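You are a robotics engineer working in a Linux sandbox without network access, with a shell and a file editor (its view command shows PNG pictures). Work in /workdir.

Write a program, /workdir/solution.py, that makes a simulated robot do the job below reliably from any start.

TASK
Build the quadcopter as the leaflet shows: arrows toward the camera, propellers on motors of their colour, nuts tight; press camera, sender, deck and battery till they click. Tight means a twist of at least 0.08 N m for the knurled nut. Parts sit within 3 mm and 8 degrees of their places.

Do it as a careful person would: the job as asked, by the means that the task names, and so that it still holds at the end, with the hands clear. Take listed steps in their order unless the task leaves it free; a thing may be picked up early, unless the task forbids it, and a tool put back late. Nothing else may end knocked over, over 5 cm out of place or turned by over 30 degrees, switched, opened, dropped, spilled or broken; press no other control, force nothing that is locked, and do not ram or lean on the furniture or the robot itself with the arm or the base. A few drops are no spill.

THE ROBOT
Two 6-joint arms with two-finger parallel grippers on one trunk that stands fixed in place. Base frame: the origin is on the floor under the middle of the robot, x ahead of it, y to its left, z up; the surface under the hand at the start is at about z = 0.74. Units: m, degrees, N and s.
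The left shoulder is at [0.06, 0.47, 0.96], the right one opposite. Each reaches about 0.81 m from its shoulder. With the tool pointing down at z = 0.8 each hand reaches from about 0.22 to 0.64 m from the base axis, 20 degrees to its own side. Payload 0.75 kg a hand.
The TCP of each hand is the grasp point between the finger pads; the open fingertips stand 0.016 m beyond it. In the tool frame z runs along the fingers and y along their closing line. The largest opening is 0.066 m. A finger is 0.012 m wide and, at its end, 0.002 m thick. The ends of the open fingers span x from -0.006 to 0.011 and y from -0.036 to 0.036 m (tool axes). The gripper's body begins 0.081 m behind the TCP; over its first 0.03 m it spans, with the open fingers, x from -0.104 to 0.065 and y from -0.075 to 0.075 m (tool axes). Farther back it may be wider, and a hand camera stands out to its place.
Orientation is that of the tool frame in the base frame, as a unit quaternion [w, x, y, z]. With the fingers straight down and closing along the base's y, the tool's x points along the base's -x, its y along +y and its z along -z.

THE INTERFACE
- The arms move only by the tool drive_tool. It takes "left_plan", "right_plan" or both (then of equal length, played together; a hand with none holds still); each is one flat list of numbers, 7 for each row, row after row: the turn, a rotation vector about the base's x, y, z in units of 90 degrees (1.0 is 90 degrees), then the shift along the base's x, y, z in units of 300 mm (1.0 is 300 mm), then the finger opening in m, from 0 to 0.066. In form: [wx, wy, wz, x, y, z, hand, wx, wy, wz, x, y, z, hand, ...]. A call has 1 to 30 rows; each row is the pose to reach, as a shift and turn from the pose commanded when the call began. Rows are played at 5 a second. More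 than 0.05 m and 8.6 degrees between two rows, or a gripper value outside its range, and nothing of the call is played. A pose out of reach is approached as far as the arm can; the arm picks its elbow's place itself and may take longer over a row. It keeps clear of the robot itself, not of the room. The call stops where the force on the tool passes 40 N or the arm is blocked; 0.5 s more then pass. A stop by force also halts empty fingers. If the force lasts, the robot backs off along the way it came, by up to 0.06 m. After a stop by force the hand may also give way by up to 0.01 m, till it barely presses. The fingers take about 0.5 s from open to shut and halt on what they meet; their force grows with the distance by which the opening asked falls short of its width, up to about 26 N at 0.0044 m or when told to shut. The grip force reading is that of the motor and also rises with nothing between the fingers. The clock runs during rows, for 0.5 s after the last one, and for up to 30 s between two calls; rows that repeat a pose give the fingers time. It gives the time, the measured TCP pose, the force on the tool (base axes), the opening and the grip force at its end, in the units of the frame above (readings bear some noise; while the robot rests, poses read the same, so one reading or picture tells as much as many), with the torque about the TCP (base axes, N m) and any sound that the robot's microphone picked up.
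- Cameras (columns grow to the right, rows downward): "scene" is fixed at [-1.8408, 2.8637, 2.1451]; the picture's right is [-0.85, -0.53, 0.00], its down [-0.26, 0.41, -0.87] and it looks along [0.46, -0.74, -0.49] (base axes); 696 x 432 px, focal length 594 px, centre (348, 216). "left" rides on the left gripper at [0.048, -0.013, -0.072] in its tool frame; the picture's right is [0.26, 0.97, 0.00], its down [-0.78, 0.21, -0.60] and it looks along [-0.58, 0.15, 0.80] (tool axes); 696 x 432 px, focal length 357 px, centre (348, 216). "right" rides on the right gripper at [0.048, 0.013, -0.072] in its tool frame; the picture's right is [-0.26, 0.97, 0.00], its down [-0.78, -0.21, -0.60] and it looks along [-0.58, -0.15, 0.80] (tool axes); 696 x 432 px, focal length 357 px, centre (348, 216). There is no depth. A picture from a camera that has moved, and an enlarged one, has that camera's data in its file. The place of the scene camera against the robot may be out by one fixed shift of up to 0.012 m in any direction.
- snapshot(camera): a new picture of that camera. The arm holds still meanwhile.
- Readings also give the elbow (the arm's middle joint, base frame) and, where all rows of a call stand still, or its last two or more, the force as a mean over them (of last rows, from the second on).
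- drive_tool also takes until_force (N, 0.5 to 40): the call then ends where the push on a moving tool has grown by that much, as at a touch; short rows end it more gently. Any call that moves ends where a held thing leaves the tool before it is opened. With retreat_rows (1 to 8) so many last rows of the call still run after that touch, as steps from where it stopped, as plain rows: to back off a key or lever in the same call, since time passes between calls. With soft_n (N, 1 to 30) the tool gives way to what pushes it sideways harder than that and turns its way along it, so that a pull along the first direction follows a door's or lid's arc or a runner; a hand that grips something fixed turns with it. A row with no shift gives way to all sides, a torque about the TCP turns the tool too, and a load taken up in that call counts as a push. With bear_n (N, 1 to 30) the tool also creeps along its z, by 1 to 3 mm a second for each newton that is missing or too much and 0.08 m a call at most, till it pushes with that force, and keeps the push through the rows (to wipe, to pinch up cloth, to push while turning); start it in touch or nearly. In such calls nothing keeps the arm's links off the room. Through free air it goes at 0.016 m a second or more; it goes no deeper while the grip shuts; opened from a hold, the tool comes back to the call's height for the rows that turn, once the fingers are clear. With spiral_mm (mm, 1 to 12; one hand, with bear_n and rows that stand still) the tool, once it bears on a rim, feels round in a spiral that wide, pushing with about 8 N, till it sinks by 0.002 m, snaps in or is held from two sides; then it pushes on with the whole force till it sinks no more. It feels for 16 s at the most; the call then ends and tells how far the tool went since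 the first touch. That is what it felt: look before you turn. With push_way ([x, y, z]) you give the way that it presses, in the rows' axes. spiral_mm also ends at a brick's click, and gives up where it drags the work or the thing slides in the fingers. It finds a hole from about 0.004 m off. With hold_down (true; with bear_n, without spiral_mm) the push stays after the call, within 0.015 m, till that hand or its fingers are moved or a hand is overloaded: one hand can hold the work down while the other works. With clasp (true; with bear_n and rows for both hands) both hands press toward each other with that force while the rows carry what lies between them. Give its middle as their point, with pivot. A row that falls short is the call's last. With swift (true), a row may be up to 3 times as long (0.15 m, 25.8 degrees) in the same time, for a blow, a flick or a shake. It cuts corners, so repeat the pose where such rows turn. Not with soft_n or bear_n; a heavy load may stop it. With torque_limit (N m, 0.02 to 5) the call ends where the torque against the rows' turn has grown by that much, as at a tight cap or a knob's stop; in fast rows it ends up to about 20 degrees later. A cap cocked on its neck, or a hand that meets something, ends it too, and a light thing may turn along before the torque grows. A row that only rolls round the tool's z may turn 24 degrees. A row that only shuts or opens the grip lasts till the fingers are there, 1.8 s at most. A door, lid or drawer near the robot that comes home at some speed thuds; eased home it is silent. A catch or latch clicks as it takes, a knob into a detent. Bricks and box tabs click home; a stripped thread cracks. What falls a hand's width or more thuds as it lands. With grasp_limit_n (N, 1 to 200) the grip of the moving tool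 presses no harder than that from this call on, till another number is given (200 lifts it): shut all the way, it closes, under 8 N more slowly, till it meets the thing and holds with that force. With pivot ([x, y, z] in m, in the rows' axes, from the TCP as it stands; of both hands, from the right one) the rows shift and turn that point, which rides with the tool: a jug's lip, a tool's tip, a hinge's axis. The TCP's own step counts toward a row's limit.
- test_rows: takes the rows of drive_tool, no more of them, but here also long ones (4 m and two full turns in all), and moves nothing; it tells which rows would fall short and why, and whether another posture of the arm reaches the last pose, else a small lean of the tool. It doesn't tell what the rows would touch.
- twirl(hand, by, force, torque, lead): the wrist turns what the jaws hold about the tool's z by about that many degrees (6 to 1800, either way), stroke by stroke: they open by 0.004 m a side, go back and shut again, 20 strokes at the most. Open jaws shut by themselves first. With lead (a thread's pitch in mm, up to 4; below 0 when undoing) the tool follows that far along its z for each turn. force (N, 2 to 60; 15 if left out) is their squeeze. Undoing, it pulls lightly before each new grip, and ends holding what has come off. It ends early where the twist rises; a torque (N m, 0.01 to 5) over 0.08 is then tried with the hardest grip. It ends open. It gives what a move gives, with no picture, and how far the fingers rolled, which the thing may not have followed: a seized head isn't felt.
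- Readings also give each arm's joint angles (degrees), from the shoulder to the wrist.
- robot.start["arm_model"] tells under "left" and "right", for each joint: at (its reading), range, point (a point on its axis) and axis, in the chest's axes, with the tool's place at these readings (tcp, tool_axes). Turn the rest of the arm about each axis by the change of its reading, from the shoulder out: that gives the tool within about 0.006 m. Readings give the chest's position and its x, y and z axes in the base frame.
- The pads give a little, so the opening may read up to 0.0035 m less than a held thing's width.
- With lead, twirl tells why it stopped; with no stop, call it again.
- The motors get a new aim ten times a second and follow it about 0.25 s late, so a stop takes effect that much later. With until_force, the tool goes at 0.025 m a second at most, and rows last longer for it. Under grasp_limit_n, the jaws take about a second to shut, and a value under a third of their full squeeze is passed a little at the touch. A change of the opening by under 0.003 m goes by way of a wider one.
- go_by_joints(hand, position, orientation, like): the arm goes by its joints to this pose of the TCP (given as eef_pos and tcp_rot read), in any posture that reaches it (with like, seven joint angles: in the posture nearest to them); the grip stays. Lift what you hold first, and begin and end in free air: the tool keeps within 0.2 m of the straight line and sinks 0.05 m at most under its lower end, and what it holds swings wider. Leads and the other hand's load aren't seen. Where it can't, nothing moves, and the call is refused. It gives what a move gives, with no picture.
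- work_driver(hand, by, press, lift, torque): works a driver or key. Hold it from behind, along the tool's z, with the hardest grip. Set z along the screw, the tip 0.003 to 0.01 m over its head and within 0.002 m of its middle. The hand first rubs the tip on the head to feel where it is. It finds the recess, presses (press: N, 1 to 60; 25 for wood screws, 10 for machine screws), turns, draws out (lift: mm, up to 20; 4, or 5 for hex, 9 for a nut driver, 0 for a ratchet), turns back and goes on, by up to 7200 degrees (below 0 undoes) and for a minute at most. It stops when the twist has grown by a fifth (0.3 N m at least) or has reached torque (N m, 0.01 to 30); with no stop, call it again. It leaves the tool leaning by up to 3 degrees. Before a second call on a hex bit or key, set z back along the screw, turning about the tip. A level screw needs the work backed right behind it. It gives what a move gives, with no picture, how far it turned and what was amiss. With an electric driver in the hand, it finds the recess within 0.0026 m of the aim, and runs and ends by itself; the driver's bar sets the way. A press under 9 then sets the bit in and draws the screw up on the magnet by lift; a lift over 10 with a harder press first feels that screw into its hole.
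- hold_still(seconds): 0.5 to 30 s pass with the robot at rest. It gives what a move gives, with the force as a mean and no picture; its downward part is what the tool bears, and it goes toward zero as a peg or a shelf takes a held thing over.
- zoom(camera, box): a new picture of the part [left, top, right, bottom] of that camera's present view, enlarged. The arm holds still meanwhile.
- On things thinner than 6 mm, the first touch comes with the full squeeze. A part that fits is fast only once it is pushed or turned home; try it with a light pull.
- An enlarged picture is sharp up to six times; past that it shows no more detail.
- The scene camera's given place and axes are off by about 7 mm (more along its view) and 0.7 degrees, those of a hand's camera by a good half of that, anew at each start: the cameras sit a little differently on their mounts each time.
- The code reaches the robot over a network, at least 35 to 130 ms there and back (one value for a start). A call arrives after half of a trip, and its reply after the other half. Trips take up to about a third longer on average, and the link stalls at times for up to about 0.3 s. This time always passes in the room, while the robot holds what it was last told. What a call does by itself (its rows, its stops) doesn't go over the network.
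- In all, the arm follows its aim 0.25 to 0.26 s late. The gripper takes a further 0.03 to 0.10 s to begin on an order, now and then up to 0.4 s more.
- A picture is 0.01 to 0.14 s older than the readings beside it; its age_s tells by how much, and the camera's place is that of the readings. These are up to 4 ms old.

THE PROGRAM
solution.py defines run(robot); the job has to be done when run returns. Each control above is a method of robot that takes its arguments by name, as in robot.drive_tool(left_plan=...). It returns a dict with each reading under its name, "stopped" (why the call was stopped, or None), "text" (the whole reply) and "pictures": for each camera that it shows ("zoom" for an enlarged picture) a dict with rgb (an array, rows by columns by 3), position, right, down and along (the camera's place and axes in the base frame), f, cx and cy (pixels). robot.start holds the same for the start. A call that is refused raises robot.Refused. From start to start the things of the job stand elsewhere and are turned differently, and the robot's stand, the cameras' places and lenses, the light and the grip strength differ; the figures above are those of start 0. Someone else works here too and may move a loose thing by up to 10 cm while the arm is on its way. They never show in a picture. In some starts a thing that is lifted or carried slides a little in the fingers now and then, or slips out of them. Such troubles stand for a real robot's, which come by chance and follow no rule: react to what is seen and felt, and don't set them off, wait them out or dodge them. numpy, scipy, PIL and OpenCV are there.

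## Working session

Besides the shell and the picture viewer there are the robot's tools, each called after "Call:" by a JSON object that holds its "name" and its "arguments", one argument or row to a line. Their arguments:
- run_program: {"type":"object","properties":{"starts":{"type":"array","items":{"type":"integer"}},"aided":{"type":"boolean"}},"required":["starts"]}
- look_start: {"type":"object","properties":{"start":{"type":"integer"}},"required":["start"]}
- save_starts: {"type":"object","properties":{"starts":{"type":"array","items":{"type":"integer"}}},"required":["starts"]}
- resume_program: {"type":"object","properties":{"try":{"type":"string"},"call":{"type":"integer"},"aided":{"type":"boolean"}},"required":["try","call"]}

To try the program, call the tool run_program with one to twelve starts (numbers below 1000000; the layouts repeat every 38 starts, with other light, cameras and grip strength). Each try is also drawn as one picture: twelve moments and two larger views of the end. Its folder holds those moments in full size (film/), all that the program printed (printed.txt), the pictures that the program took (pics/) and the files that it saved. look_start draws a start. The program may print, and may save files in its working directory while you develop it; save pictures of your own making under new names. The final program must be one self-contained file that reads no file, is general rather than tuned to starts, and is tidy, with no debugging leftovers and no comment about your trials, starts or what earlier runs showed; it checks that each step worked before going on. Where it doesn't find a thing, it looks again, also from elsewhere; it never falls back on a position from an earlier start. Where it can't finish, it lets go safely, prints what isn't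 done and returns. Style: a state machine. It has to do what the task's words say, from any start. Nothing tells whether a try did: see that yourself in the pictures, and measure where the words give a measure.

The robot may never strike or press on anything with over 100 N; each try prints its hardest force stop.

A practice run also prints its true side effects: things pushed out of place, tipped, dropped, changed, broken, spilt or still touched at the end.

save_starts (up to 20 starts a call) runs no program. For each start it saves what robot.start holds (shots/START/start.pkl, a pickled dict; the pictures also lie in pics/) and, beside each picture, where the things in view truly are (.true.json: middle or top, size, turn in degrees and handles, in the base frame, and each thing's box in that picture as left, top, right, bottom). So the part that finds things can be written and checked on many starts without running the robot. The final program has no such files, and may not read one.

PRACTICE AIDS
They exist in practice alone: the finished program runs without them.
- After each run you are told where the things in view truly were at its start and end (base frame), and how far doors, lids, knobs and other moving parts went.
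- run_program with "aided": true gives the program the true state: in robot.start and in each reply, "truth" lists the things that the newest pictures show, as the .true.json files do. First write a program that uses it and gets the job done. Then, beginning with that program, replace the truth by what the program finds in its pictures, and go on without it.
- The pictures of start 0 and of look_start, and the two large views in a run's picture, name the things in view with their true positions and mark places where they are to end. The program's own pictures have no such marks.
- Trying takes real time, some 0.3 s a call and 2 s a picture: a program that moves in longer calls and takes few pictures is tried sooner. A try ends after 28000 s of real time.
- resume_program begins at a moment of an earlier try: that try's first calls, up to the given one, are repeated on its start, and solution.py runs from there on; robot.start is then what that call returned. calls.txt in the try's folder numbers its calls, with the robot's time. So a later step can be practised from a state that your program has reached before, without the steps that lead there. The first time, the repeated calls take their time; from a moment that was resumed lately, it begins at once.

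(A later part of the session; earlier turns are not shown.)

```bash
cd /workdir; cat src/h_room.py; cat src/d_vision.py
```

```text
# ---------------------------------------------------------------------------- the table

MAP_CORNER, MAP_SIZE, COARSE = np.array([100.0, -760.0]), np.array([760, 1520]), 4
TUB = 70  # the height of the tub, and of anything else that is not of the kit


def coarse_cells():
    cells = np.stack(np.meshgrid(*map(np.arange, MAP_SIZE // COARSE), indexing='ij'), -1)
    return np.dstack([MAP_CORNER + COARSE * (cells + 0.5), np.full(cells.shape[:2], TABLE)])


def table_survey(views, height=0):
    """For each cell so high over the table, the share of its views that show wood, and a step along x."""
    points = coarse_cells() + height * UP
    seen, wood, step = np.zeros((3, *points.shape[:2]), np.float32)
    for view in views:
        free = view.clear(points) & (unit(view.eye - points)[..., 2] > 0.5)
        here, nearer, farther = (view.at(view.project(points[free] + [x, 0, 0])[0])
                                 for x in (0, -3, 3))
        seen[free] += 1
        wood[free] += suits(WOOD, here)
        step[free] += suits(WOOD, farther) * ramp(
            np.linalg.norm(np.float32(farther) - nearer, axis=1), 8, 25)
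    return np.where(seen, wood / seen.clip(1), 0.5), step / seen.clip(1)


def find_trays(views, wood_share):
    """The poses of the left and the right tray, as rectangles of grey within wood."""
    cells = COARSE * np.stack(np.meshgrid(*[np.arange(-54, 55)] * 2, indexing='ij'), -1)
    best, best_yaw = np.zeros((2, *wood_share.shape))
    for yaw in np.arange(-180, 0, 2.0):
        beyond = (np.abs(cells @ rz(yaw)[:2, :2]) - TRAY).max(-1)
        border = np.float32(np.sign(beyond) * (np.abs(beyond) < 20))
        score = cv2.filter2D(wood_share - 0.5, -1, border / np.abs(border).sum(),
                             borderType=cv2.BORDER_CONSTANT)
        best_yaw[score > best] = yaw
        best = np.maximum(best, score)
    trays, cov = [], spread(0.05, 3, 6, 0.3)
    for _ in HANDS:
        i, j = np.unravel_index(best.argmax(), best.shape)
        best[:, max(0, j - 60):j + 60] = 0
        T = pose([*MAP_CORNER + COARSE * np.array([i + 0.5, j + 0.5]), TABLE], rz(best_yaw[i, j]))
        near = sorted(views, key=lambda view: -view.inside(
            view.project(apply(T, RIM.corners))[0]).mean())
        trays.append(refine(TRAY_OUTLINE, T, near[:4], T, cov).T)
    return sorted(trays, key=lambda T: -T[1, 3])


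def likeliest_place(frame, views):
    """Where the colours of the motors say that the frame has got to, turned by 75 degrees at most."""
    cells = coarse_cells() + MOTOR_TOP * UP
    seen = [(view.clear(cells), view.at(view.project(cells)[0])) for view in views]
    shares = {colour: np.sqrt(ring_mean(sum(free * suits(colour, rgb) for free, rgb in seen)
                                        / (0.5 + sum(free for free, _ in seen)), 0, 3.5).clip(0))
              for colour in (BLUE, GREEN)}
    best = 0, frame.T
    for yaw in yaw_of(frame.T) + np.arange(-75, 76, 3):
        score = sum(np.roll(shares[colour], np.rint(-rz(yaw)[:2, :2] @ motor / COARSE).astype(int), (0, 1))
                    for motor, colour in zip(MOTORS, motor_colours(frame.kind)))
        if score.max() > best[0]:
            best = score.max(), pose(cells.reshape(-1, 3)[score.argmax()], rz(yaw))
    return on_table(best[1])


def find_table_edge(step_share, trays):
    """The table's near edge as x at y = 0 and its slope. It is at least as near as the trays."""
    limit = min(apply(T, RIM.corners)[:, 0].min() for T in trays)
    y = np.arange(-500, 500, COARSE)
    best = 0.35, limit, 0.0
    for x, slope in itertools.product(np.arange(limit - 150, limit, 2), np.arange(-0.1, 0.1, 0.005)):
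        i, j = ((np.c_[x + slope * y, y] - MAP_CORNER) // COARSE).astype(int).clip(0).T
        best = max(best, (step_share[i, j].mean(), x, slope))
    return best[1:]


class Thing:
    """A part, the frame or a tray, where it was last seen. A mounted part rides on the frame."""

    def __init__(self, shape, T, kind=None):
        self.shape, self.T, self.kind, self.seat = shape, T, kind, None

    @property
    def middle(self):
        return apply(self.T, self.shape.middle)

    def distance(self, point):
        if norm(point - self.middle) > self.shape.radius + 20:
            return np.inf
        return self.shape.distance(apply(inv(self.T), [point]))[0]


class Heights:
    """A map of how high things stand above the table, one cell to a millimetre."""

    def __init__(self, ground, things=()):
        self.cells, self.grown = ground.copy(), {}
        for thing in things:
            for solid in thing.shape.solids:
                corners = apply(thing.T, solid.corners)
                outline = np.int32(corners[:, :2] - MAP_CORNER).clip(0, MAP_SIZE - 1)
                (x0, y0), (x1, y1) = outline.min(0), outline.max(0) + 1
                patch = np.zeros((x1 - x0, y1 - y0), np.uint8)
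                cv2.fillConvexPoly(patch, cv2.convexHull(np.int32(outline[:, ::-1] - [y0, x0])),
                                   float(corners[:, 2].max() - TABLE))
                self.cells[x0:x1, y0:y1] = np.maximum(self.cells[x0:x1, y0:y1], patch)

    def under(self, points, margin=0):
        """The z of the highest thing within a margin round each point."""
        if margin not in self.grown:
            disc = cv2.getStructuringElement(cv2.MORPH_ELLIPSE, (2 * margin + 1,) * 2)
            self.grown[margin] = cv2.dilate(self.cells, disc)
        return TABLE + on_map(self.grown[margin], points)

    def clearance(self, points, margin):
        return (points[..., 2] - self.under(points, margin)).min(-1)


def on_map(cells, points):
    index = (points[..., :2] - MAP_CORNER).astype(np.int32).clip(0, MAP_SIZE - 1)
    return cells[index[..., 0], index[..., 1]]


class Room:
    """The table and what stands on it. Until it is surveyed, it is taken to be crowded."""

    def __init__(self):
        self.frame, self.trays, self.parts, self.edge = None, [], [], (0, 0)
        x = coarse_cells()[..., 0]
        self.set_ground(np.maximum(75, 1.6 * (x - 570)), x < 0)

    def set_ground(self, heights, bare):
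        """Takes the coarse maps of things that aren't of the kit, and of the bare table."""
        x, y, _ = coarse_cells().transpose(2, 0, 1)
        robot = np.maximum(98 * (x < 200), 255 * (np.hypot(x - 60, np.abs(y) - 470) < 100))
        self.ground, self.bare = (
            np.uint8(cells).repeat(COARSE, 0).repeat(COARSE, 1)
            for cells in (np.maximum(heights, robot).clip(0, 255), bare))

    def survey(self, views):
        """Maps the trays, the table's edge and other things: the wide one is the leaning leaflet."""
        wood, step = table_survey(views)
        left, right = find_trays(views, wood)
        self.trays = [Thing(RIM, left), Thing(RIM, right), Thing(ELECTRONICS_RESTS, left)]
        cells = coarse_cells()
        self.edge = find_table_edge(step, (left, right))
        table = self.from_edge(cells) > 0
        kit = Heights(0 * self.ground, self.trays + [self.frame]).under(cells, 4) > TABLE
        others = morph(morph(np.uint8((wood < 0.4) & table & ~kit), cv2.MORPH_CLOSE, 2),
                       cv2.MORPH_OPEN, 17)
        count, labels, boxes, _ = cv2.connectedComponentsWithStats(others)
        heights, overhung = np.zeros(wood.shape), table_survey(views, TUB)[0] < 0.04
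        for label in range(1, count):
            region = morph(np.uint8(labels == label), cv2.MORPH_DILATE, 5) & (wood < 0.4) & ~kit
            if boxes[label, cv2.CC_STAT_WIDTH] * COARSE > 360:
                heights += 1.5 * COARSE * np.maximum.accumulate(region, axis=0).cumsum(0)
            else:
                heights += (TUB + 6) * (region | morph(region, cv2.MORPH_DILATE, 13) & overhung)
        self.set_ground(heights, table & (heights == 0) & (np.abs(cells[..., 1]) < 600))

    def from_edge(self, points):
        return points[..., 0] - self.edge[0] - self.edge[1] * points[..., 1]

    def things(self):
        return self.trays + self.parts + [self.frame] * (self.frame is not None)

    def assembly(self):
        return [self.frame] + [part for part in self.parts if part.seat is not None]

    def loose(self, kind=None):
        return [part for part in self.parts if part.seat is None and kind in (None, part.kind)]

    def with_riders(self, thing):
        return self.assembly() if thing is self.frame else [thing]

    def points_of(self, thing):
        """Points on a thing and on what rides on it, in its own axes."""
        return np.concatenate([apply(inv(thing.T) @ rider.T, rider.shape.points)
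                               for rider in self.with_riders(thing)])

    def put(self, thing, T):
        thing.T = T
        for rider in self.with_riders(thing)[1:]:
            rider.T = T @ rider.seat

    def mount(self, part, seat):
        """Lets a part ride on the frame. The deck hides so much of it that the two are seen as one."""
        part.seat, part.T = seat, self.frame.T @ seat
        if part.kind is DECK:
            self.frame.shape = Shape(self.frame.shape.solids + deck_solids(seat[2, 3]))

    def around(self, thing):
        """The shapes and poses of what may hide a thing."""
        return [(other.shape, other.T) for other in self.things()
                if other is not thing and (other.kind is not DECK or other.seat is None)
                and norm(other.middle - thing.middle) < other.shape.radius + thing.shape.radius + 30]

    def floor(self, points):
        """The z of the table or of a tray's floor under each point."""
        inside = [(np.abs(apply(inv(tray.T), points)[..., :2]) < TRAY).all(-1) for tray in self.trays]
        return TABLE + 4.0 * np.any(inside, axis=0)

    def expected(self, thing, reach, view):
        """The pose at which to look for a thing and its covariance. Low things stand on the floor.
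        The more the tool leans, the less well its pose is known."""
        doubt = 2.5 * ramp(180 - tilt_of(view.tool), 20, 50)
        if thing is self.frame:
            return on_table(thing.T), spread(0.3, 0.5 + reach / 3, reach, 0.8)
        lift = apply(thing.T, thing.shape.corners)[:, 2].min() - self.floor(thing.middle)
        lean = 5 if thing.kind.slant(thing.T) > 6 else thing.kind.lean
        if lift < 3.5 and lean < 1:
            return raised(thing.T, -0.3 - lift), spread(0.4 + doubt / 2, 8, 10, 0.25 + doubt)
        return thing.T, spread(lean + 0.3 + doubt / 2, 8, 10, 2 + doubt / 2)

    def see_trays(self, view):
        """Corrects the places of the trays, which slide easily."""
        for tray in self.trays[:2]:
            fit = refine(TRAY_OUTLINE, tray.T, [view], tray.T, spread(0.02, 0.5, 2, 0.1),
                         self.around(tray), rounds=((12, 6, 2), (3, 1.2, 0.8)))
            if fit.quality > 0.4 and fit.support > 60:
                tray.T = on_table(fit.T)
        self.trays[2].T = self.trays[0].T

    def heights(self, without=()):
        return Heights(self.ground, [thing for thing in self.things() if thing not in without])

    def missing(self, kind):
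        return KIT[kind] - sum(part.kind is kind for part in self.parts)

    def strangers(self, views):
        """Points over the free floor where all views show edges, likeliest first."""
        cells = coarse_cells().reshape(-1, 3)
        cells[:, 2] = self.floor(cells) + 10
        cells = cells[(self.heights().under(cells, 6) < cells[:, 2] - 5) & (on_map(self.bare, cells) > 0)]
        seen, busy = np.zeros((2, len(cells)))
        for view in views:
            free = view.clear(cells) & (unit(view.eye - cells)[:, 2] > 0.6)
            edges = cv2.blur(np.float32(morph(view.rgb, cv2.MORPH_GRADIENT, 3).max(2) > 24), (23, 23))
            columns, rows = view.project(cells[free])[0].astype(int).T
            seen[free] += 1
            busy[free] += np.log(0.03 + edges[rows, columns])
        busy = np.exp((busy - 1) / (seen + 0.3)) * (seen > 1)
        while busy.max() > 0.44:
            point = cells[busy.argmax()]
            busy[np.linalg.norm(cells - point, axis=1) < 20] = 0
            yield point

    def find_parts(self, views):
        """Adds the parts of the kit that these views show and that aren't known yet."""
        for kind in filter(self.missing, KIT):
            found, heights, tries = {}, self.heights(), 20
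            sources = (marks(kind, views, self.things()), True), (self.strangers(views), False)
            for point, marked in ((point, marked) for points, marked in sources for point in points):
                sure = [thing for thing, fit in found.items() if fit.quality > kind.quality + 0.15]
                if len(sure) >= self.missing(kind) or not tries:
                    break
                known = self.parts + [self.frame] + sure
                if not on_map(self.bare, point) or any(t.distance(point) < 3 for t in known):
                    continue
                fit, tries = fit_part(kind, point, marked, views), tries - 1
                thing, corners = Thing(kind.shape, fit.T, kind), apply(fit.T, kind.shape.corners)
                rests = TABLE - 10 < corners[:, 2].min() < heights.under(corners, 8).max() + 17
                same = [t for t in found if norm((t.middle - thing.middle)[:2]) < 9.5]
                if (fit.quality > kind.quality and fit.support > 25 and rests
                        and all(found[t].merit < fit.merit for t in same)
                        and all(t.distance(thing.middle) > 0.5 for t in known)):
                    found = {**{t: found[t] for t in found if t not in same}, thing: fit}
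            for thing in sorted(found, key=lambda t: -found[t].merit)[:self.missing(kind)]:
                sunk = self.floor(thing.middle) - apply(thing.T, kind.shape.corners)[:, 2].min()
                thing.T = raised(thing.T, max(sunk, 0))
                self.parts.append(thing)
# ---------------------------------------------------------------------------- pictures

WOOD_COLOUR = np.array([196.0, 150.0, 101.0])


def ramp(value, zero, one):
    return np.clip((value - zero) / (one - zero), 0, 1)


def colour_table():
    """How well each of 64 ** 3 white-balanced colours suits each material."""
    level = (np.arange(64, dtype=np.float32) * 4 + 2) / 255
    rgb = np.stack(np.meshgrid(level, level, level, indexing='ij'), -1).reshape(1, -1, 3)
    hue, sat, val = cv2.cvtColor(rgb, cv2.COLOR_RGB2HSV)[0].T

    def tint(low, high, soft, pale):
        off = np.abs(wrapped(hue - (low + high) / 2)) - (high - low) / 2
        return ramp(off, soft, 0) * ramp(sat, pale - 0.12, pale) * ramp(sat * val, 0.03, 0.08)

    plain = np.maximum(ramp(sat, 0.4, 0.25), ramp(val, 0.35, 0.2))
    return np.array([*np.ones((3, len(hue))), np.maximum(plain, tint(15, 45, 10, 0.25)),
                     plain * ramp(val, 0.95, 0.6), plain, plain * ramp(val, 0.2, 0.4),
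                     tint(-14, 6, 6, 0.4), tint(9, 23, 5, 0.52), tint(44, 62, 6, 0.45),
                     tint(85, 150, 15, 0.3), tint(205, 238, 10, 0.38), tint(258, 335, 14, 0.3),
                     np.maximum(tint(258, 335, 14, 0.14), tint(330, 364, 6, 0.35) * ramp(val, 0.62, 0.5)),
                     tint(26, 39, 5, 0.33)], np.float32)


SUITS = colour_table()


def suits(material, rgb):
    """How well colours suit a material, from 0 to 1."""
    level = rgb.astype(np.int32) >> 2
    return SUITS[material, level[..., 0] << 12 | level[..., 1] << 6 | level[..., 2]]


def white_balance(pictures):
    """Channel gains that give the table's wood its usual hue."""
    rgb = np.concatenate([p[::4, ::4].reshape(-1, 3) for p in pictures]).astype(np.float32)
    hue, sat, val = cv2.cvtColor(rgb[None] / 255, cv2.COLOR_RGB2HSV)[0].T
    wood = (hue > 20) & (hue < 44) & (sat > 0.3) & (val > 0.35) & (val < 0.97)
    if wood.sum() < 200:
        return np.ones(3)
    gain = np.median(WOOD_COLOUR / rgb[wood].clip(1) * rgb[wood, 1:2], axis=0)
    return gain / gain[1]


class View:
    """A hand camera's picture with that camera's pose (x right, y down, z along the view)."""

    def __init__(self, picture, gain, mount, tool, fingers=None):
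        self.f, self.centre = picture['f'], np.array([picture['cx'], picture['cy']]) - 0.5
        self.rgb = cv2.convertScaleAbs(
            cv2.GaussianBlur(picture['rgb'] * np.float32(gain), (0, 0), 0.7))
        self.size = np.array(self.rgb.shape[1::-1])
        self.mount, self.fingers = mount, fingers
        self.move(tool)

    def move(self, tool):
        self.tool, self.T = tool, tool @ self.mount
        self.eye = self.T[:3, 3]

    def project(self, points):
        local = (np.asarray(points, float) - self.eye) @ self.T[:3, :3]
        depth = np.maximum(local[..., 2], 1e-3)
        return self.centre + self.f * local[..., :2] / depth[..., None], depth

    def rays(self, pixels):
        flat = (np.asarray(pixels, float) - self.centre) / self.f
        return flat @ self.T[:3, :2].T + self.T[:3, 2]

    def on_plane(self, pixels, z):
        rays = self.rays(pixels)
        return self.eye + rays * (z - self.eye[2]) / np.minimum(rays[..., 2:], -1e-3)

    def inside(self, pixels, margin=4):
        return ((pixels > margin) & (pixels < self.size - 1 - margin)).all(-1)

    def clear(self, points):
        """Which points are in the picture and not behind the fingers."""
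        pixels, depth = self.project(points)
        free = self.inside(pixels)
        if self.fingers:
            free[free] = self.fingers.cast(self.tool, self.eye, self.rays(pixels[free]))[0] > depth[free]
        return free

    def at(self, pixels):
        """The colours of the nearest pixels."""
        whole = np.clip(np.rint(pixels), 0, self.size - 1).astype(np.int32)
        return self.rgb.reshape(-1, 3)[whole[..., 1] * self.size[0] + whole[..., 0]]


# ---------------------------------------------------------------------------- fitting shapes

def edge_worth(inner, outer, step, inner_colour, outer_colour):
    """How much a colour step looks like the edge between an inner and an outer material."""
    size = np.sqrt((step ** 2).sum(-1))
    worth = size ** 2 / (size ** 2 + 22.0 ** 2)
    worth = worth * (0.03 + suits(inner, inner_colour)) * (0.1 + 0.9 * suits(outer, outer_colour))
    worth *= 1 - 0.85 * ((inner >= RED) & (outer == ANY)) * suits(inner, outer_colour)
    brighter = ((inner == DARK) & (outer == ANY) | (outer == WHITE) & (inner != WHITE)
                | (inner == DARK) & (outer == GREY))
    darker = (inner == WHITE) & (outer != WHITE) & (outer != ANY)
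    rise = step.sum(-1)
    return worth * np.where(brighter & (rise < 0) | darker & (rise > 0), 0.25, 1)


class Outline:
    """The edges of a shape that a view should show, with the materials on their two sides."""

    def __init__(self, shape, T, view, others=(), most=900):
        self.view = view
        eye = apply(inv(T), view.eye)
        samples, solid = shape.edges(eye)
        facing = np.einsum('nkj,nj->nk', samples[:, 2:], eye - samples[:, 0]).max(1) > 0
        pixels, depth = view.project(apply(T, samples[:, 0]))
        index = np.flatnonzero(facing & view.inside(pixels))
        if len(index):
            share = min(view.f / np.median(depth[index]) / 1.5, 1.6 * most / len(index))
            index = index[(np.arange(len(index)) * share) % 1 < share]
        samples, solid, pixels, depth = samples[index], solid[index], pixels[index], depth[index]
        self.points, self.tangents = samples[:, 0], samples[:, 1]
        normal = self.place(T)[1]
        rays = view.rays(np.concatenate([pixels - 0.6 * normal, pixels + 0.6 * normal]))
        hit, which, material, face = shape.cast(T, view.eye, rays)
        for other, place in others:
            d, _, m, _ = other.cast(place, view.eye, rays)
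            nearer = d < hit - 0.05
            hit[nearer], which[nearer], material[nearer] = d[nearer], -2, m[nearer]
        hit, which, material = hit.reshape(2, -1), which.reshape(2, -1), material.reshape(2, -1)
        face = face.reshape(2, -1, 3)
        slack = 0.3 + 3.0 * depth / view.f
        own = (which == solid) & (np.abs(hit - depth) < 5 + slack)
        hidden = ((which != solid) & (hit < depth - slack)).any(0)
        flush = (material[0] == material[1]) & ((face[0] * face[1]).sum(1) > 0.9)
        keep = own.any(0) & ~hidden & ~flush & view.clear(apply(T, self.points))
        keep &= (material != DARK).any(0)
        self.index, self.solid, self.points = index[keep], solid[keep], self.points[keep]
        self.tangents = np.where(own[0, :, None], self.tangents, -self.tangents)[keep]
        self.inner, self.outer = np.where(own[0], material, material[::-1])[:, keep]
        lit = np.where(own[0], face @ T[2, :3], face[::-1] @ T[2, :3])[:, keep].clip(0)
        faint = (self.inner == self.outer) | (self.inner == METAL) | (self.inner == WHITE)
        contrast = np.where(self.inner == self.outer, np.abs(lit[0] - lit[1]), lit[0])
        self.weight = np.where(faint, 0.35 + 0.65 * contrast, 1.0)

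    def place(self, T):
        """Pixels, outward normals and depths of the samples with the shape at T."""
        pixels, depth = self.view.project(apply(T, self.points))
        along = unit(self.view.project(apply(T, self.points + 0.05 * self.tangents))[0] - pixels)
        return pixels, along[:, ::-1] * [1, -1], depth

    def scores(self, T, shifts, gap=2.0, most=160):
        """The mean edge worth for each shift of the outline in the picture."""
        some = slice(None, None, len(self.points) // most + 1)
        pixels, normal, _ = self.place(T)
        a = self.view.at((pixels - gap * normal)[some, None] + shifts)
        b = self.view.at((pixels + gap * normal)[some, None] + shifts)
        worth = edge_worth(self.inner[some, None], self.outer[some, None], np.float32(b) - a, a, b)
        return self.weight[some] @ worth / (self.weight[some].sum() + 3)

    def measure(self, T, reach):
        """Finds the candidate edges across each sample."""
        self.pixels, self.normal, _ = self.place(T)
        steps = np.arange(-reach - 2, reach + 3)
        line = self.pixels[:, None] + steps[:, None] * self.normal[:, None]
        along = (self.normal[:, ::-1] * [1, -1])[:, None]
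        rgb = sum(np.float32(cv2.remap(self.view.rgb, np.float32(line + k * along), None,
                                       cv2.INTER_CUBIC, borderMode=cv2.BORDER_REPLICATE))
                  for k in (-1, 0, 1)) / 3
        colour = self.view.at(line)
        step = rgb[:, 2:] - rgb[:, :-2]
        size = np.linalg.norm(step, axis=2)
        before, here, after = size[:, :-2], size[:, 1:-1], size[:, 2:]
        peak = (here >= before) & (here > after)
        self.offsets = steps[2:-2] + peak * 0.5 * (after - before) / np.maximum(
            2 * here - before - after, 1e-6)
        self.worth = peak * edge_worth(self.inner[:, None], self.outer[:, None], step[:, 1:-1],
                                       colour[:, :-4], colour[:, 4:])
        self.worth *= np.sqrt(here / (cv2.dilate(here, np.ones((1, 7))) + 1e-6))

    def residuals(self, T, width):
        """Distance to the likeliest edge, its weight and the Jacobian, for each sample."""
        world = apply(T, self.points)
        pixels, depth = self.view.project(world)
        miss = self.offsets - ((pixels - self.pixels) * self.normal).sum(1, keepdims=True)
        likely = self.worth * np.exp(-0.5 * (miss / width) ** 2)
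        rows, best = np.arange(len(miss)), likely.argmax(1)
        slant = -((pixels - self.view.centre) * self.normal).sum(1) / self.view.f
        pull = np.c_[self.normal, slant] @ self.view.T[:3, :3].T * (self.view.f / depth)[:, None]
        jacobian = np.c_[np.radians(np.cross(world - T[:3, 3], pull)), pull]
        return miss[rows, best], likely[rows, best] * self.weight, jacobian


class Fit:
    """A fitted pose, its covariance, the share of the expected edges found, and their number."""

    def __init__(self, T, cov, quality=0.0, support=0.0):
        self.T, self.cov, self.quality, self.support = T, cov, quality, support
        self.merit = 0.0


def refine(shape, T, views, prior, cov, others=(), rounds=((6, 3.0, 1.5), (3, 1.2, 0.8))):
    """Slides a shape (or one for each view) from T onto the edges, under a Gaussian prior."""
    stiffness = np.linalg.inv(cov)
    shapes = shape if isinstance(shape, list) else [shape] * len(views)
    result = Fit(T, cov)
    for reach, wide, narrow in rounds:
        outlines = [Outline(s, T, view, others) for s, view in zip(shapes, views)]
        outlines = [o for o in outlines if len(o.points) > 5]
        if not outlines:
            return Fit(T, cov)
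        for outline in outlines:
            outline.measure(T, reach)
        for width in np.geomspace(wide, narrow, 6):
            miss, weight, J = map(np.concatenate, zip(*[o.residuals(T, width) for o in outlines]))
            trust = weight / width ** 2
            H = J.T @ (J * trust[:, None]) + stiffness
            T = nudged(T, np.linalg.solve(H, J.T @ (trust * miss)
                                          + stiffness @ difference(prior, T)))
        expected = sum(o.weight.sum() for o in outlines)
        result = Fit(T, np.linalg.inv(H), weight.sum() / (expected + 3), weight.sum())
    return result


def sweep(shape, guesses, view, cov, reach, others=()):
    """Shifts each guessed pose over the picture by up to reach mm; the best come first."""
    found = []
    for T in guesses:
        outline = Outline(shape, T, view, others, most=250)
        if len(outline.points) < 8:
            continue
        middle = apply(T, outline.points.mean(0))
        pixel, depth = view.project(middle)
        span = reach * view.f / depth
        pitch = max(2.0, span / 12)
        line = np.arange(-np.ceil(span / pitch), np.ceil(span / pitch) + 1) * pitch
        shifts = np.stack(np.meshgrid(line, line), -1).reshape(-1, 2)
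        shifts = shifts[np.linalg.norm(shifts, axis=1) <= span + pitch]
        score = outline.scores(T, shifts, gap=0.5 + 0.75 * pitch)
        score *= 1 - 0.1 * (shifts ** 2).sum(1) / (span + pitch) ** 2
        J = (view.project(middle + np.eye(3))[0] - pixel).T
        move = cov[3:, 3:] @ J.T @ np.linalg.solve(J @ cov[3:, 3:] @ J.T, shifts[score.argmax()])
        found.append((score.max(), shifted(T, move), T))
    return sorted(found, key=lambda item: -item[0])


def locate(shape, guesses, views, cov, reach, others=()):
    """The best fit of a shape near any of the guessed poses."""
    best = Fit(guesses[0], cov)
    for rank, (_, T, guess) in enumerate(sweep(shape, guesses, views[0], cov, reach, others)[:4]):
        if rank < 2 or best.quality < 0.45:
            best = max(best, refine(shape, T, views, guess, cov, others), key=lambda fit: fit.quality)
    if best.quality < 0.45:
        wider = refine(shape, best.T, views, guesses[0], cov, others, ((16, 8, 3), (6, 3, 1.5), (3, 1.2, 0.8)))
        best = wider if wider.quality > best.quality + 0.05 else best
    return best
```

```bash
cd /workdir; cat src/c_shapes.py; cat src/a_geom.py; cat dev/t_nut2.py
```

```text
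# ---------------------------------------------------------------------------- the gripper

OPEN = 66.0
TIP = np.array([3.5, 0.0, 16.0])


def finger_solids(width, grow=0.0, length=48.0, traced=False):
    """The tapered ends of the two fingers and their roots, in the tool frame."""
    def section(back, bulge=0.0):
        return [[x, width / 2 + y, TIP[2] - back + (grow if back == 0 else 0)]
                for x in (-1.5 - 0.355 * back - grow, 8.5 + 0.204 * back + bulge + grow)
                for y in (0.098 * back - grow, min(1.55 + 0.435 * back, 25.5) + grow)]

    end = np.array(section(0) + section(length))
    root = np.array(section(47) + section(56, 9.5) + section(66, 10) + section(80))
    return [Hull(corners * [1, side, 1], DARK, traced and corners is end)
            for corners in (end, root) for side in (-1, 1)]


def rectangle(x0, x1, y0, y1, z, spacing, filled=False):
    xs, ys = (np.linspace(a, b, 2 + int(abs(b - a) / spacing)) for a, b in ((x0, x1), (y0, y1)))
    return [(x, y, z) for x in xs for y in ys if filled or x in xs[[0, -1]] or y in ys[[0, -1]]]


@functools.lru_cache(None)
def gripper_points(shut, opened):
    """Points round the fingertips and the fingers as they move between two openings, and round the body."""
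    def fingers(backs, spacing):
        return np.array([point for back in backs for side in (-1, 1) for point in rectangle(
            -1.5 - 0.355 * back, 8.5 + 0.204 * back + 10 * (back > 47),
            side * (shut / 2 + 0.098 * back), side * (opened / 2 + min(1.55 + 0.435 * back, 25.5)),
            TIP[2] - back, spacing)])

    rail = [(-32, 20, 77, -72), (-34, 23, 77, -85), (-36, 26, 77, -98)]
    camera = [(30, 60, 24, -70), (40, 68, 24, -82)]
    block = [(-104, -60, 26, -95), (-109, -60, 26, -110), (-114, -60, 26, -125), (-90, -60, 26, -140),
             (-50, 45, 45, -160), (-55, 55, 55, -220)]
    body = [point for part in (rail, camera, block) for level, (x0, x1, y, z) in enumerate(part)
            for point in rectangle(x0, x1, -y, y, z, 14, level == 0)]
    return fingers((0, 4, 9, 15), 3.5), fingers((22, 30, 40, 52, 66, 80), 9), np.array(body)


# ---------------------------------------------------------------------------- the kit

CORNERS = ((-1, -1), (1, -1), (1, 1), (-1, 1))
PLATE, MOTOR_TOP = 11.0, 30.0
STACK_PINS = [(15.25 * i, 15.25 * j) for i, j in CORNERS]
DECK_PINS = [(17.0 * i, 46.0 * j) for i, j in CORNERS]
MOTORS = [(82.0 * i, 82.0 * j) for i, j in CORNERS]
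MOTOR_COLOURS = (BLUE, GREEN, BLUE, GREEN)


def fence(y, half_x, half_y, wall, low, high, material):
    return [solid for i in (-1, 1) for solid in (
        box(i * (half_x + wall / 2), y, wall / 2, half_y, low, high, material),
        box(0, y + i * (half_y + wall / 2), half_x + wall, wall / 2, low, high, material))]


def carbon(outline, low, high, T=np.eye(4)):
    """A carbon plate: its sides mirror the table, so only its top face is traced."""
    return [prism(outline, high - 0.1, high, DARK, T=T),
            prism(outline, low, high - 0.1, METAL, False, T)]


def frame_solids(colours):
    half = [(15, -77), (23.9, -52), (23.9, 52), (16, 76)]
    solids = carbon(half + [(-x, y) for x, y in half], 6, PLATE)
    for (x, y), colour in zip(MOTORS, colours):
        solids += carbon([(20, 6.9), (20, -6.9), (105, -6.9), (105, 6.9)], 6, 10.8,
                         pose(R=rz(np.degrees(np.arctan2(y, x)))))
        solids += [rod(x, y, 7, 0, 6, METAL, False),
                   rod(x, y, 15.3, 10.7, 10.8, DARK), rod(x, y, 15.3, 6, 10.7, METAL, False),
                   rod(x, y, 13.9, 10.8, 26.4, METAL, False), rod(x, y, 13.9, 26.4, 28.9, colour),
                   rod(x, y, 13, 28.4, MOTOR_TOP, colour), rod(x, y, 2.4, MOTOR_TOP, 46, METAL)]
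        solids += [box(9, 0, 2.47, 2.08, 29.6, MOTOR_TOP + 0.02, DARK,
                       T=pose([x, y, 0], rz(60 * k))) for k in range(6)]
    solids += [rod(x, y, 1.45, PLATE, 30.7, METAL) for x, y in STACK_PINS]
    solids += [rod(x, y, 1.95, PLATE, 44, METAL) for x, y in DECK_PINS]
    solids += fence(-64, 9.95, 8.45, 2.4, PLATE, 14.8, ORANGE)
    solids += [box(11.55 * i, -64, 0.8, 7.9, 14.6, 18.8, ORANGE) for i in (-1, 1)]
    solids += fence(64, 12.45, 7.45, 2.1, PLATE, 15.9, GREY)
    return solids + arrow(-40.75, -33.9, -28.7, 5.5, 1.95, PLATE)


def grommets(material):
    return [solid for x, y in STACK_PINS
            for solid in (rod(x, y, 3.1, 0, 5.65, material), hole(x, y, 1.7, 0), hole(x, y, 1.7, 5.65))]


def power_board_solids():
    solids = [box(0, 0, 21.95, 20.95, 1.9, 3.55, RED), box(0, 0, 11.55, 13.85, 3.55, 4.9, RED),
              box(0, 0, 12, 12, 0.1, 1.9, DARK)]
    for i in (-1, 1):
        solids.append(box(5 * i, 18.1, 3.05, 2.65, 3.3, 3.65, METAL))
        solids += [box(17.5 * i, 7 * k, 2.3, 2.7, 0.9, 4.6, DARK) for k in (-1, 0, 1)]
    return solids + grommets(DARK) + arrow(-9.3, -0.87, 5.6, 6.7, 2.4, 4.9)


def flight_board_solids():
    return [box(0, 0, 18.95, 18.95, 1.95, 3.55, BLUE), box(15, 0, 2.3, 6.1, 3.55, 5.2, WHITE),
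            box(0, 0, 5.05, 5.05, 3.55, 4.6, DARK, T=pose([0, 5, 0], rz(45))),
            box(-14.4, 0, 3, 4.2, 3.55, 5.8, METAL), box(0, 0, 11, 11, 0.1, 1.95, DARK),
            *grommets(YELLOW), *arrow(-15.5, -8.4, -3, 5.7, 2.05, 3.55)]


def spacer_solids():
    return [box(0, 0, 19, 19, 0, 5, ORANGE), hole(0, 0, 10.9, 5),
            *[hole(x, y, 1.92, 5) for x, y in STACK_PINS]]


def camera_solids():
    lens = pose([0, 0, 12.2], rx(90))
    return [box(0, 0, 9.45, 7.9, 0, 19.9, WHITE), rod(0, 0, 5.4, 7.9, 12.5, DARK, T=lens),
            rod(0, 0, 6.95, 12.5, 18.1, DARK, T=lens)]


def sender_solids():
    return [box(0, 0, 12, 6.9, 0, 14.3, METAL), rod(0, 0, 3, 14.3, 20, METAL, False),
            rod(0, 0, 1.5, 20, 35.1, DARK), rod(0, 0, 5.55, 35.1, 42.2, RED),
            rod(0, 0, 4.3, 41.7, 44.1, RED)]


def deck_solids(z=0):
    outline = [(22 * i, 54 * j) for i, j in CORNERS]
    return [*carbon(outline, z + 0.02, z + 3), prism(outline, z, z + 0.02, DARK),
            *fence(0, 17.9, 36.45, 3, z + 3, z + 12, ORANGE),
            *[hole(x, y, 2.7, z + level) for x, y in DECK_PINS for level in (0, 3)]]


def battery_solids():
    return [box(0, 0, 17.2, 35.7, 0.5, 29.6, YELLOW),
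            *[box(0, y, 7.8, 0.5, 16.3, 24.6, DARK) for y in (-35.6, 35.6)]]


def propeller_solids(colour):
    pitch = 1 if colour == BLUE else -1
    stations = ((6, 3.2, 1.7), (12, 3.7, 2.5), (20, 5.65, 3.0), (30, 6.95, 2.8), (42, 6.9, 2.2),
                (54, 5.3, 1.35), (60, 3.75, 0.85), (63.3, 1.0, 0.1))
    cuts = [[[x, way * pitch * y, 4 + way * z + skin] for way in (-1, 1) for skin in (-0.2, 0.2)]
            for x, y, z in stations]
    return [rod(0, 0, 6.85, 0, 7.9, colour), hole(0, 0, 2.47, 7.9),
            *[Hull(np.array(a + b) * [way, way, 1], colour)
              for way in (-1, 1) for a, b in zip(cuts, cuts[1:])]]


def standoff_solids():
    return [rod(0, 0, 4.77, 0, 28, ANODISED), hole(0, 0, 2.17, 28), hole(0, 0, 2.17, 0)]


def nut_solids():
    return [rod(0, 0, 8.32, 2, 11.99, METAL), rod(0, 0, 7.5, 0.01, 2, METAL), rod(0, 0, 7, 0, 12, STEEL, False),
            hole(0, 0, 2.43, 12), hole(0, 0, 2.43, 0)]


TRAY = np.array([130.0, 150.0])
RIM = Shape(fence(0, *TRAY - 3.2, 3.2, 0, 14, GREY) + [box(0, 0, *TRAY - 3, 0, 4, GREY, False)])
TRAY_OUTLINE = Shape([box(0, 0, *TRAY - 1.5, 2.4, 13.8, GREY)])
ELECTRONICS_RESTS = Shape([*[box(x, 54, 3, 30, 4, 11, GREY) for x in (-87, -63)],
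                           *[box(70, y, 10, 10, 4, 11, GREY) for y in (-95, -25, 45)],
                           *[rod(x, y, 2, 4, 14, GREY) for x in (-90, -46) for y in (-100, -50)]])


Grasp = namedtuple('Grasp', 'T width cost')


def grasp_pose(yaw, pitch, height, aside=0.0):
    """The tool's pose on a part, leaning about the line along which it closes."""
    R = rz(yaw) @ ry(180 - pitch)
    lean = R[:, 2] * [1, 1, 0]
    return pose((height + 3 * norm(lean)) * UP + 1.2 * lean + aside * rz(yaw)[:, 0] - R @ TIP, R)


class Kind:
    """What there is to know about one kind of part.

    mark: the colour that gives it away, where that is, and the size range of its patch.
    holds: (yaw of the tool, width, fingertip heights with the best first).
    asides: how far off its middle it may be held, away from the hand's camera, and at what cost.
    entry: how far above its seat it meets the first pin or wall.
    slides: from how far above its seat it slides home by itself or is pressed home.
    period: the turn after which it looks the same; reversible: so it does upside down.
    twins: the turns after which it only has the same outline.
    rests: the ways it can lie besides upright; lean: how far from level it tends to lie.
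    ends: the ways to set it down so that it can be stood up next, or topples upright.
    quality: the least share of its edges that must show for it to count as found.
    """

    def __init__(self, name, solids, mark, holds, entry=0, slides=2.6, period=360, reversible=False,
                 twins=(), rests=(), ends=(), lean=0.5, clicks=False, quality=0.2, asides=((0, 0),)):
        self.name, self.shape, self.holds = name, Shape(solids), holds
        self.colour, self.mark, self.sizes = mark[0], np.array(mark[1], float), mark[2:]
        self.entry, self.slides, self.period, self.twins = entry, slides, period, twins
        self.rests, self.ends = [np.eye(3), *rests], ends
        self.lean, self.clicks, self.quality = lean, clicks, quality
        self.height = self.shape.corners[:, 2].max()
        flips = [pose(), pose(self.height * UP, rx(180))][:1 + reversible]
        self.symmetries = np.array([pose(R=rz(yaw)) @ flip for flip in flips
                                    for yaw in range(0, 360, period or 15)])
        steepest = 90 if any(abs(R[2, 2]) < 0.5 for R in rests) else 45
        self.grasps = [Grasp(grasp_pose(yaw + flip, pitch, height, off), width, 1.5 * rank + cost)
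                       for yaw, width, heights in holds for rank, height in enumerate(heights)
                       for flip in (0, 180)[:1 + (period == 360)]
                       for pitch in range(-steepest, steepest + 1, 5) for off, cost in asides]

    def rest(self, T):
        """The way of lying that is nearest to a pose."""
        return max(self.rests, key=lambda R: ((T @ self.symmetries)[:, 2, :3] @ R[2]).max())

    def slant(self, T):
        """The angle between a pose and the nearest way of lying."""
        return np.degrees(np.arccos(min(((T @ self.symmetries)[:, 2, :3] @ self.rest(T)[2]).max(), 1)))

    def turns(self, rest, step):
        """The different-looking ways to turn it on the table as it lies."""
        full = (self.period or 1) if abs(rest[2, 2]) > 0.9 else 360
        return [rz(yaw) @ rest for yaw in range(0, full, step)]

    def tugs(self, T):
        """Crooked or far-off grasps across parallel sides that only serve to drag it, however it lies."""
        holds, middle = [], apply(T, self.shape.middles[0]) - 2 * UP
        across = np.arange(-40.0, 41)
        for yaw in range(0, 180, 10):
            if self in FRAMES:
                holds += [(apply(T, [x, y, 19]), yaw, 27.8, 0) for x, y in MOTORS]
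                continue
            for off in self.shape.radius * np.array([-0.4, 0, 0.4]):
                lines = np.array([(off + x, y, 0) for x in (-5, 5) for y in across]) @ rz(yaw).T
                inside = self.shape.distance(apply(inv(T), middle + lines)).reshape(2, -1) < 0.6
                if inside.any(1).all():
                    ends = np.array([across[line][[0, -1]] for line in inside])
                    skew = ends[1] - ends[0]
                    if np.ptp(skew) < 2 and np.abs(skew).max() < 7 and np.ptp(ends) < OPEN - 13:
                        holds.append((middle + rz(yaw) @ [off, ends.mean(), 0], yaw, np.ptp(ends),
                                      np.abs(skew).sum() + 2 * abs(np.sign(off))))
        return [Grasp(inv(T) @ pose(point) @ grasp_pose(yaw + flip, pitch, 0), width, cost)
                for point, yaw, width, cost in holds for flip in (0, 180) for pitch in range(-55, 56, 5)]

    def turnovers(self, rest):
        """Grasps on its body, as it lies in one way, that serve to turn it on to an end."""
        body, grasps = self.shape.solids[0].corners, []
        for end, way, angle, depth in itertools.product(self.ends, (-1, 1), range(0, 53, 3), (1.5, 3)):
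            axis = unit(np.cross(rest[2], end[2]).round(6))
            along = -turn(angle * axis) @ rest[2]
            R = np.c_[way * np.cross(axis, along), way * axis, along]
            if 0 < np.ptp(body @ axis) < OPEN - 13:
                grasps.append(Grasp(pose(body.mean(0) + depth * along - R @ TIP, R),
                                    round(np.ptp(body @ axis), 1), 3 - depth))
        return grasps


FRAMES = [Kind('frame', frame_solids(colours), (ORANGE, (0, -64, 15), 12, 45), [(90, 47.8, (5,))],
               quality=0.33) for colours in (MOTOR_COLOURS, MOTOR_COLOURS[::-1])]
QUARTERS = rz(90), rz(180), rz(270)
TOPPLING = rx(79), rx(-79), ry(79), ry(-79)
POWER_BOARD = Kind('power board', power_board_solids(), (RED, (0, 0, 4), 30, 62),
                   [(90, 43.9, (-0.3,)), (0, 41.9, (-0.3,))], 21, 5.5, twins=QUARTERS,
                   rests=(rx(180),), ends=TOPPLING)
SPACER = Kind('spacer', spacer_solids(), (ORANGE, (0, 0, 3), 30, 60), [(0, 38, (1.5,))], 15.4, 5.5,
              period=90)
FLIGHT_BOARD = Kind('flight board', flight_board_solids(), (BLUE, (0, 0, 3), 25, 56),
                    [(90, 37.9, (-0.3,)), (0, 37.9, (-0.3,))], 10.4, 5.5, twins=QUARTERS,
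                    rests=(rx(180),), ends=TOPPLING, quality=0.16)
CAMERA = Kind('camera', camera_solids(), (WHITE, (0, 0, 10), 3, 24), [(90, 18.9, (12, 15.5))], 7.8,
              rests=(rx(-90), ry(90), ry(-90), ry(180)), ends=(rx(-90),), clicks=True, quality=0.33,
              asides=((0, 0), (-3, 1), (3, 1)))
SENDER = Kind('sender', sender_solids(), (RED, (0, 0, 40), 7, 24),
              [(90, 24, (8, 11)), (0, 13.8, (8, 11))], 4.9, period=180, rests=(rx(90), ry(90)),
              clicks=True, quality=0.33, asides=((0, 0), (-3, 1), (3, 1)))
STANDOFF = Kind('standoff', standoff_solids(), (PURPLE, (0, 0, 14), 7, 60),
                [(0, 9.6, (18, 22))], 35, 8, period=0, reversible=True, rests=(rx(90),))
DECK = Kind('deck', deck_solids(), (ORANGE, (0, 0, 8), 65, 105), [(90, 41.8, (6, 8.5))], 7,
            period=180, rests=(rx(180),), ends=TOPPLING[:1], lean=5, clicks=True,
            asides=((-20, 0), (0, 5), (22, 5)))
PROPELLERS = {colour: Kind(name + ' propeller', propeller_solids(colour),
                           (colour, (0, 0, 4), 105, 145), [(0, 13.7, (3,))], 17, 10, period=180)
              for name, colour in (('blue', BLUE), ('green', GREEN))}
NUT = Kind('nut', nut_solids(), (HOLE, (0, 0, 12), 1.5, 10), [(0, 16.6, (4, 7.5))], 4, period=0,
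           rests=(rx(90), rx(180)), ends=(rx(90),), quality=0.42)
BATTERY = Kind('battery', battery_solids(), (YELLOW, (0, 0, 15), 36, 115), [(90, 34.4, (16, 21))],
               9, period=180, rests=(rx(90), ry(90), ry(180)), ends=(rx(90),), lean=2, clicks=True,
               twins=(ry(180),), asides=((-12, 0), (0, 3), (10, 3)))
KIT = {BATTERY: 1, DECK: 1, POWER_BOARD: 1, SPACER: 1, FLIGHT_BOARD: 1, PROPELLERS[BLUE]: 2,
       PROPELLERS[GREEN]: 2, SENDER: 1, STANDOFF: 4, NUT: 4, CAMERA: 1}
BLADE_HOLDS = [Grasp(grasp_pose(yaw, pitch, -2, aside), 13, 0)
               for yaw in (0, 180) for pitch in range(-40, 41, 5) for aside in (-48, 48)]
NUT_LOOSE, NUT_TIGHT, THREAD = 43.0, 38.0, 0.8


class Step:
    """One part's place on the frame, the part that sits there, and whether it is fast."""

    def __init__(self, kind, x, y, z):
        self.kind, self.seat, self.part, self.done = kind, pose([x, y, z]), None, False


def motor_colours(frame):
    return MOTOR_COLOURS if frame is FRAMES[0] else MOTOR_COLOURS[::-1]


def leaflet(frame):
    """The steps in the leaflet's order."""
    colours = motor_colours(frame)
    return [Step(POWER_BOARD, 0, 0, PLATE), Step(SPACER, 0, 0, 16.6), Step(FLIGHT_BOARD, 0, 0, 21.6),
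            Step(CAMERA, 0, -64, PLATE), Step(SENDER, 0, 64, PLATE),
            *[Step(STANDOFF, x, y, PLATE) for x, y in DECK_PINS], Step(DECK, 0, 0, 39),
            *[Step(PROPELLERS[colour], x, y, MOTOR_TOP) for (x, y), colour in zip(MOTORS, colours)],
            *[Step(NUT, x, y, NUT_LOOSE) for x, y in MOTORS], Step(BATTERY, 0, 0, 42)]
"""Builds the quadcopter of the leaflet with two soft arms and their hand cameras.

Lengths are in mm and poses are 4 x 4 matrices in the base frame. Every part has its origin in
the middle of its underside, z up and its front toward -y.
"""
import enum
import functools
import itertools
from collections import namedtuple

import cv2
import numpy as np
from scipy.spatial import ConvexHull, cKDTree
from scipy.spatial.transform import Rotation

cv2.setNumThreads(1)

# ---------------------------------------------------------------------------- geometry

TABLE = 740.0
UP = np.array([0.0, 0.0, 1.0])


def unit(v):
    v = np.asarray(v, float)
    return v / (np.linalg.norm(v, axis=-1, keepdims=True) + 1e-12)


def norm(v):
    return float(np.linalg.norm(v))


def turn(vector):
    """The rotation matrix of a rotation vector in degrees."""
    return cv2.Rodrigues(np.radians(np.asarray(vector, float)))[0]


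def turn_vector(R):
    return np.degrees(Rotation.from_matrix(R).as_rotvec())


def rx(angle):
    return turn([angle, 0, 0])


def ry(angle):
    return turn([0, angle, 0])


def rz(angle):
    return turn([0, 0, angle])


def pose(p=(0, 0, 0), R=None):
    T = np.eye(4)
    T[:3, 3] = p
    if R is not None:
        T[:3, :3] = R
    return T


def inv(T):
    return pose(-T[:3, :3].T @ T[:3, 3], T[:3, :3].T)


def apply(T, points):
    return np.asarray(points, float) @ T[:3, :3].T + T[:3, 3]


def apply_all(poses, points):
    return points @ poses[:, :3, :3].transpose(0, 2, 1) + poses[:, None, :3, 3]


def raised(T, height):
    return T + pose(height * UP) - np.eye(4)


def shifted(T, shift):
    return pose(T[:3, 3] + shift, T[:3, :3])


def nudged(T, step):
    """T turned about its own origin by step[:3] and shifted by step[3:], in base axes."""
    return pose(T[:3, 3] + step[3:], turn(step[:3]) @ T[:3, :3])


def difference(A, B):
    """The step that nudges B into A."""
    return np.r_[turn_vector(A[:3, :3] @ B[:3, :3].T), A[:3, 3] - B[:3, 3]]


def yaw_of(T):
    return float(np.degrees(np.arctan2(T[1, 0] - T[0, 1], T[0, 0] + T[1, 1])))


def tilt_of(T):
    return float(np.degrees(np.arccos(np.clip(T[2, 2], -1, 1))))


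def on_table(T):
    return pose([T[0, 3], T[1, 3], TABLE], rz(yaw_of(T)))


def wrapped(angle):
    return (angle + 180.0) % 360.0 - 180.0


def swing(a, b):
    """The least rotation that takes direction a to direction b."""
    a, b = unit(a), unit(b)
    axis = np.cross(a, b)
    return turn(unit(axis) * np.degrees(np.arctan2(norm(axis), a @ b)))


def spread(tilt, yaw, side, height):
    """The covariance of a pose, from standard deviations in base axes."""
    return np.diag(np.square([tilt, tilt, yaw, side, side, height], dtype=float))


# ---------------------------------------------------------------------------- kinematics

HANDS = ('left', 'right')
SIDE = {'left': 1.0, 'right': -1.0}
SHOULDER = {'left': np.array([60.0, 470.0, 960.0]), 'right': np.array([60.0, -470.0, 960.0])}
JOINT_SIGN = {'left': np.array([-1.0, 1, 1, -1, 1, -1]), 'right': np.ones(6)}
JOINT_LOW = np.array([-169.0, -98, 20, -80, 20, -169])
JOINT_HIGH = np.array([169.0, 68.3, 172, 80, 120, 169])
JOINT_AXES = np.eye(3)[[2, 1, 1, 2, 1, 2]]
LINKS = np.array([[0, 0, 0], [59.5, 0, 300], [0, 0, 200], [0, 0, 100], [0, 0, 104.7], [0, 0, 95]])


def link_poses(hand, q):
    """The pose of each link at its joint, and last that of the tool."""
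    p, R, poses = SHOULDER[hand], np.eye(3), []
    for axis, angle, link in zip(JOINT_AXES, q, LINKS):
        R = R @ turn(axis * angle)
        poses.append(pose(p, R))
        p = p + R @ link
    return poses + [pose(p, R)]


def forward(hand, q):
    return link_poses(hand, q)[-1]


def inverse(hand, T):
    """Elbow-up joint angles for one tool pose or a stack of them; NaN where out of reach."""
    R = T[..., :3, :3]
    w = T[..., :3, 3] - 199.7 * R[..., 2] - SHOULDER[hand]
    upper, fore, crank = np.hypot(59.5, 300), 300.0, np.arctan2(59.5, 300)
    out = np.hypot(w[..., 0], w[..., 1])
    cosine = (out ** 2 + w[..., 2] ** 2 - upper ** 2 - fore ** 2) / (2 * upper * fore)
    bend = np.arccos(np.where(np.abs(cosine) <= 1, cosine, np.nan))
    q1 = np.arctan2(w[..., 1], w[..., 0])
    q2 = (np.arctan2(out, w[..., 2]) - crank
          - np.arctan2(fore * np.sin(bend), upper + fore * np.cos(bend)))
    q3 = bend + crank
    c1, s1, c, s = np.cos(q1), np.sin(q1), np.cos(q2 + q3), np.sin(q2 + q3)
    forearm = np.stack([np.stack([c1 * c, s1 * c, -s], -1), np.stack([-s1, c1, 0 * s], -1),
                        np.stack([c1 * s, s1 * s, c], -1)], -2)
    M = forearm @ R
    q4 = np.arctan2(M[..., 1, 2], M[..., 0, 2])
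    q5 = np.arccos(np.clip(M[..., 2, 2], -1, 1))
    q6 = np.arctan2(M[..., 2, 1], -M[..., 2, 0])
    return np.degrees(np.stack([q1, q2, q3, q4, q5, q6], -1))


def nominal_mount(hand):
    """The camera's pose in the tool frame."""
    return pose([48.3, -12.9 * SIDE[hand], -73.0], rz(165 * SIDE[hand]) @ ry(36.7) @ rz(-90))


def jacobian(hand, q, point):
    """The turn of the tool and the shift of a point that rides with it, per degree of each joint."""
    links = np.array(link_poses(hand, q)[:6])
    axes = np.einsum('nij,nj->ni', links[:, :3, :3], JOINT_AXES)
    return np.c_[axes, np.radians(np.cross(axes, point - links[:, :3, 3]))].T


def slack(hand, q):
    """How far each joint sags under gravity, and how far friction keeps it behind its aim."""
    links = np.array(link_poses(hand, q))
    joints = links[:, :3, 3]
    middles = np.r_[(joints[:5] + joints[1:6]) / 2, joints[5:6]]
    weights = 9.81e-3 * np.array([0, 0.8, 0.35, 0.4, 0.15, 0.8])
    load = np.array([links[i, :3, :3] @ JOINT_AXES[i]
                     @ np.cross(UP, weights[i:] @ (middles[i:] - joints[i])) for i in range(6)])
    return (load * [0, 0.141, 0.107, 0.7, 0.3, 0],
            np.array([0.1, 0.33 + 0.064 * load[1], 0.44, 0.17, 0.22, 0.22]))
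from rp import *
S=pickle.load(open('/workdir/cache/nuts.pkl','rb')); RUNS={}
def views(s):
    r=RUNS.get(s['run']) or RUNS.setdefault(s['run'],Run(s['run'])); return [r.view(n) for n in s['ns']]
def rough(T,V):
    P=apply(T,NUT.shape.middle)+6*UP+np.array([5.3*rz(a)[:,0] for a in range(0,360,20)]); o=[]
    for v in V:
        g=np.float32(v.at(v.project(P)[0])[:,2]); o.append(np.abs(g-np.roll(g,1)).mean()/(g.mean()+20))
    return np.median(o)
if __name__=='__main__':
    R=[]; k=0
    for i,s in enumerate(S):
        if s['tilt']<10 and s['tag']!='search' and i%2: continue
        V=views(s); p=s['p']; V=best_views(V,p,12,4); cov=spread(.5,10,4,4 if len(V)>1 else 1)
        if not V: continue
        row=[]
        for rest in NUT.rests:
            g=[pose(p-Rr@NUT.shape.middle,Rr) for Rr in NUT.turns(rest,12)]
            f=max([refine(NUT.shape,T,V,gg,cov,rounds=((9,5,2),(4,2,1.2))) for _,T,gg in sweep(NUT.shape,g,V[0],cov,6)[:4]] or [Fit(pose(p),cov)],key=lambda f:f.quality)
            row.append((f.quality,f.support,rough(f.T,V)))
        R.append((s['tag']=='search',round(s['tilt']/90),i,row))
    for key in sorted({r[:2] for r in R}):
        X=[r for r in R if r[:2]==key]; print(key,len(X))
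        if key[1]==0: X=sorted(X,key=lambda r:r[3][0][0]-r[3][1][0])[:4]+sorted(X,key=lambda r:-r[3][0][2])[:5]
        print(' | '.join(f'{r[2]}: '+' '.join(f'{100*x[0]:.0f}' for x in r[3])+f' r{100*r[3][0][2]:.0f}' for r in X[:40]))
```

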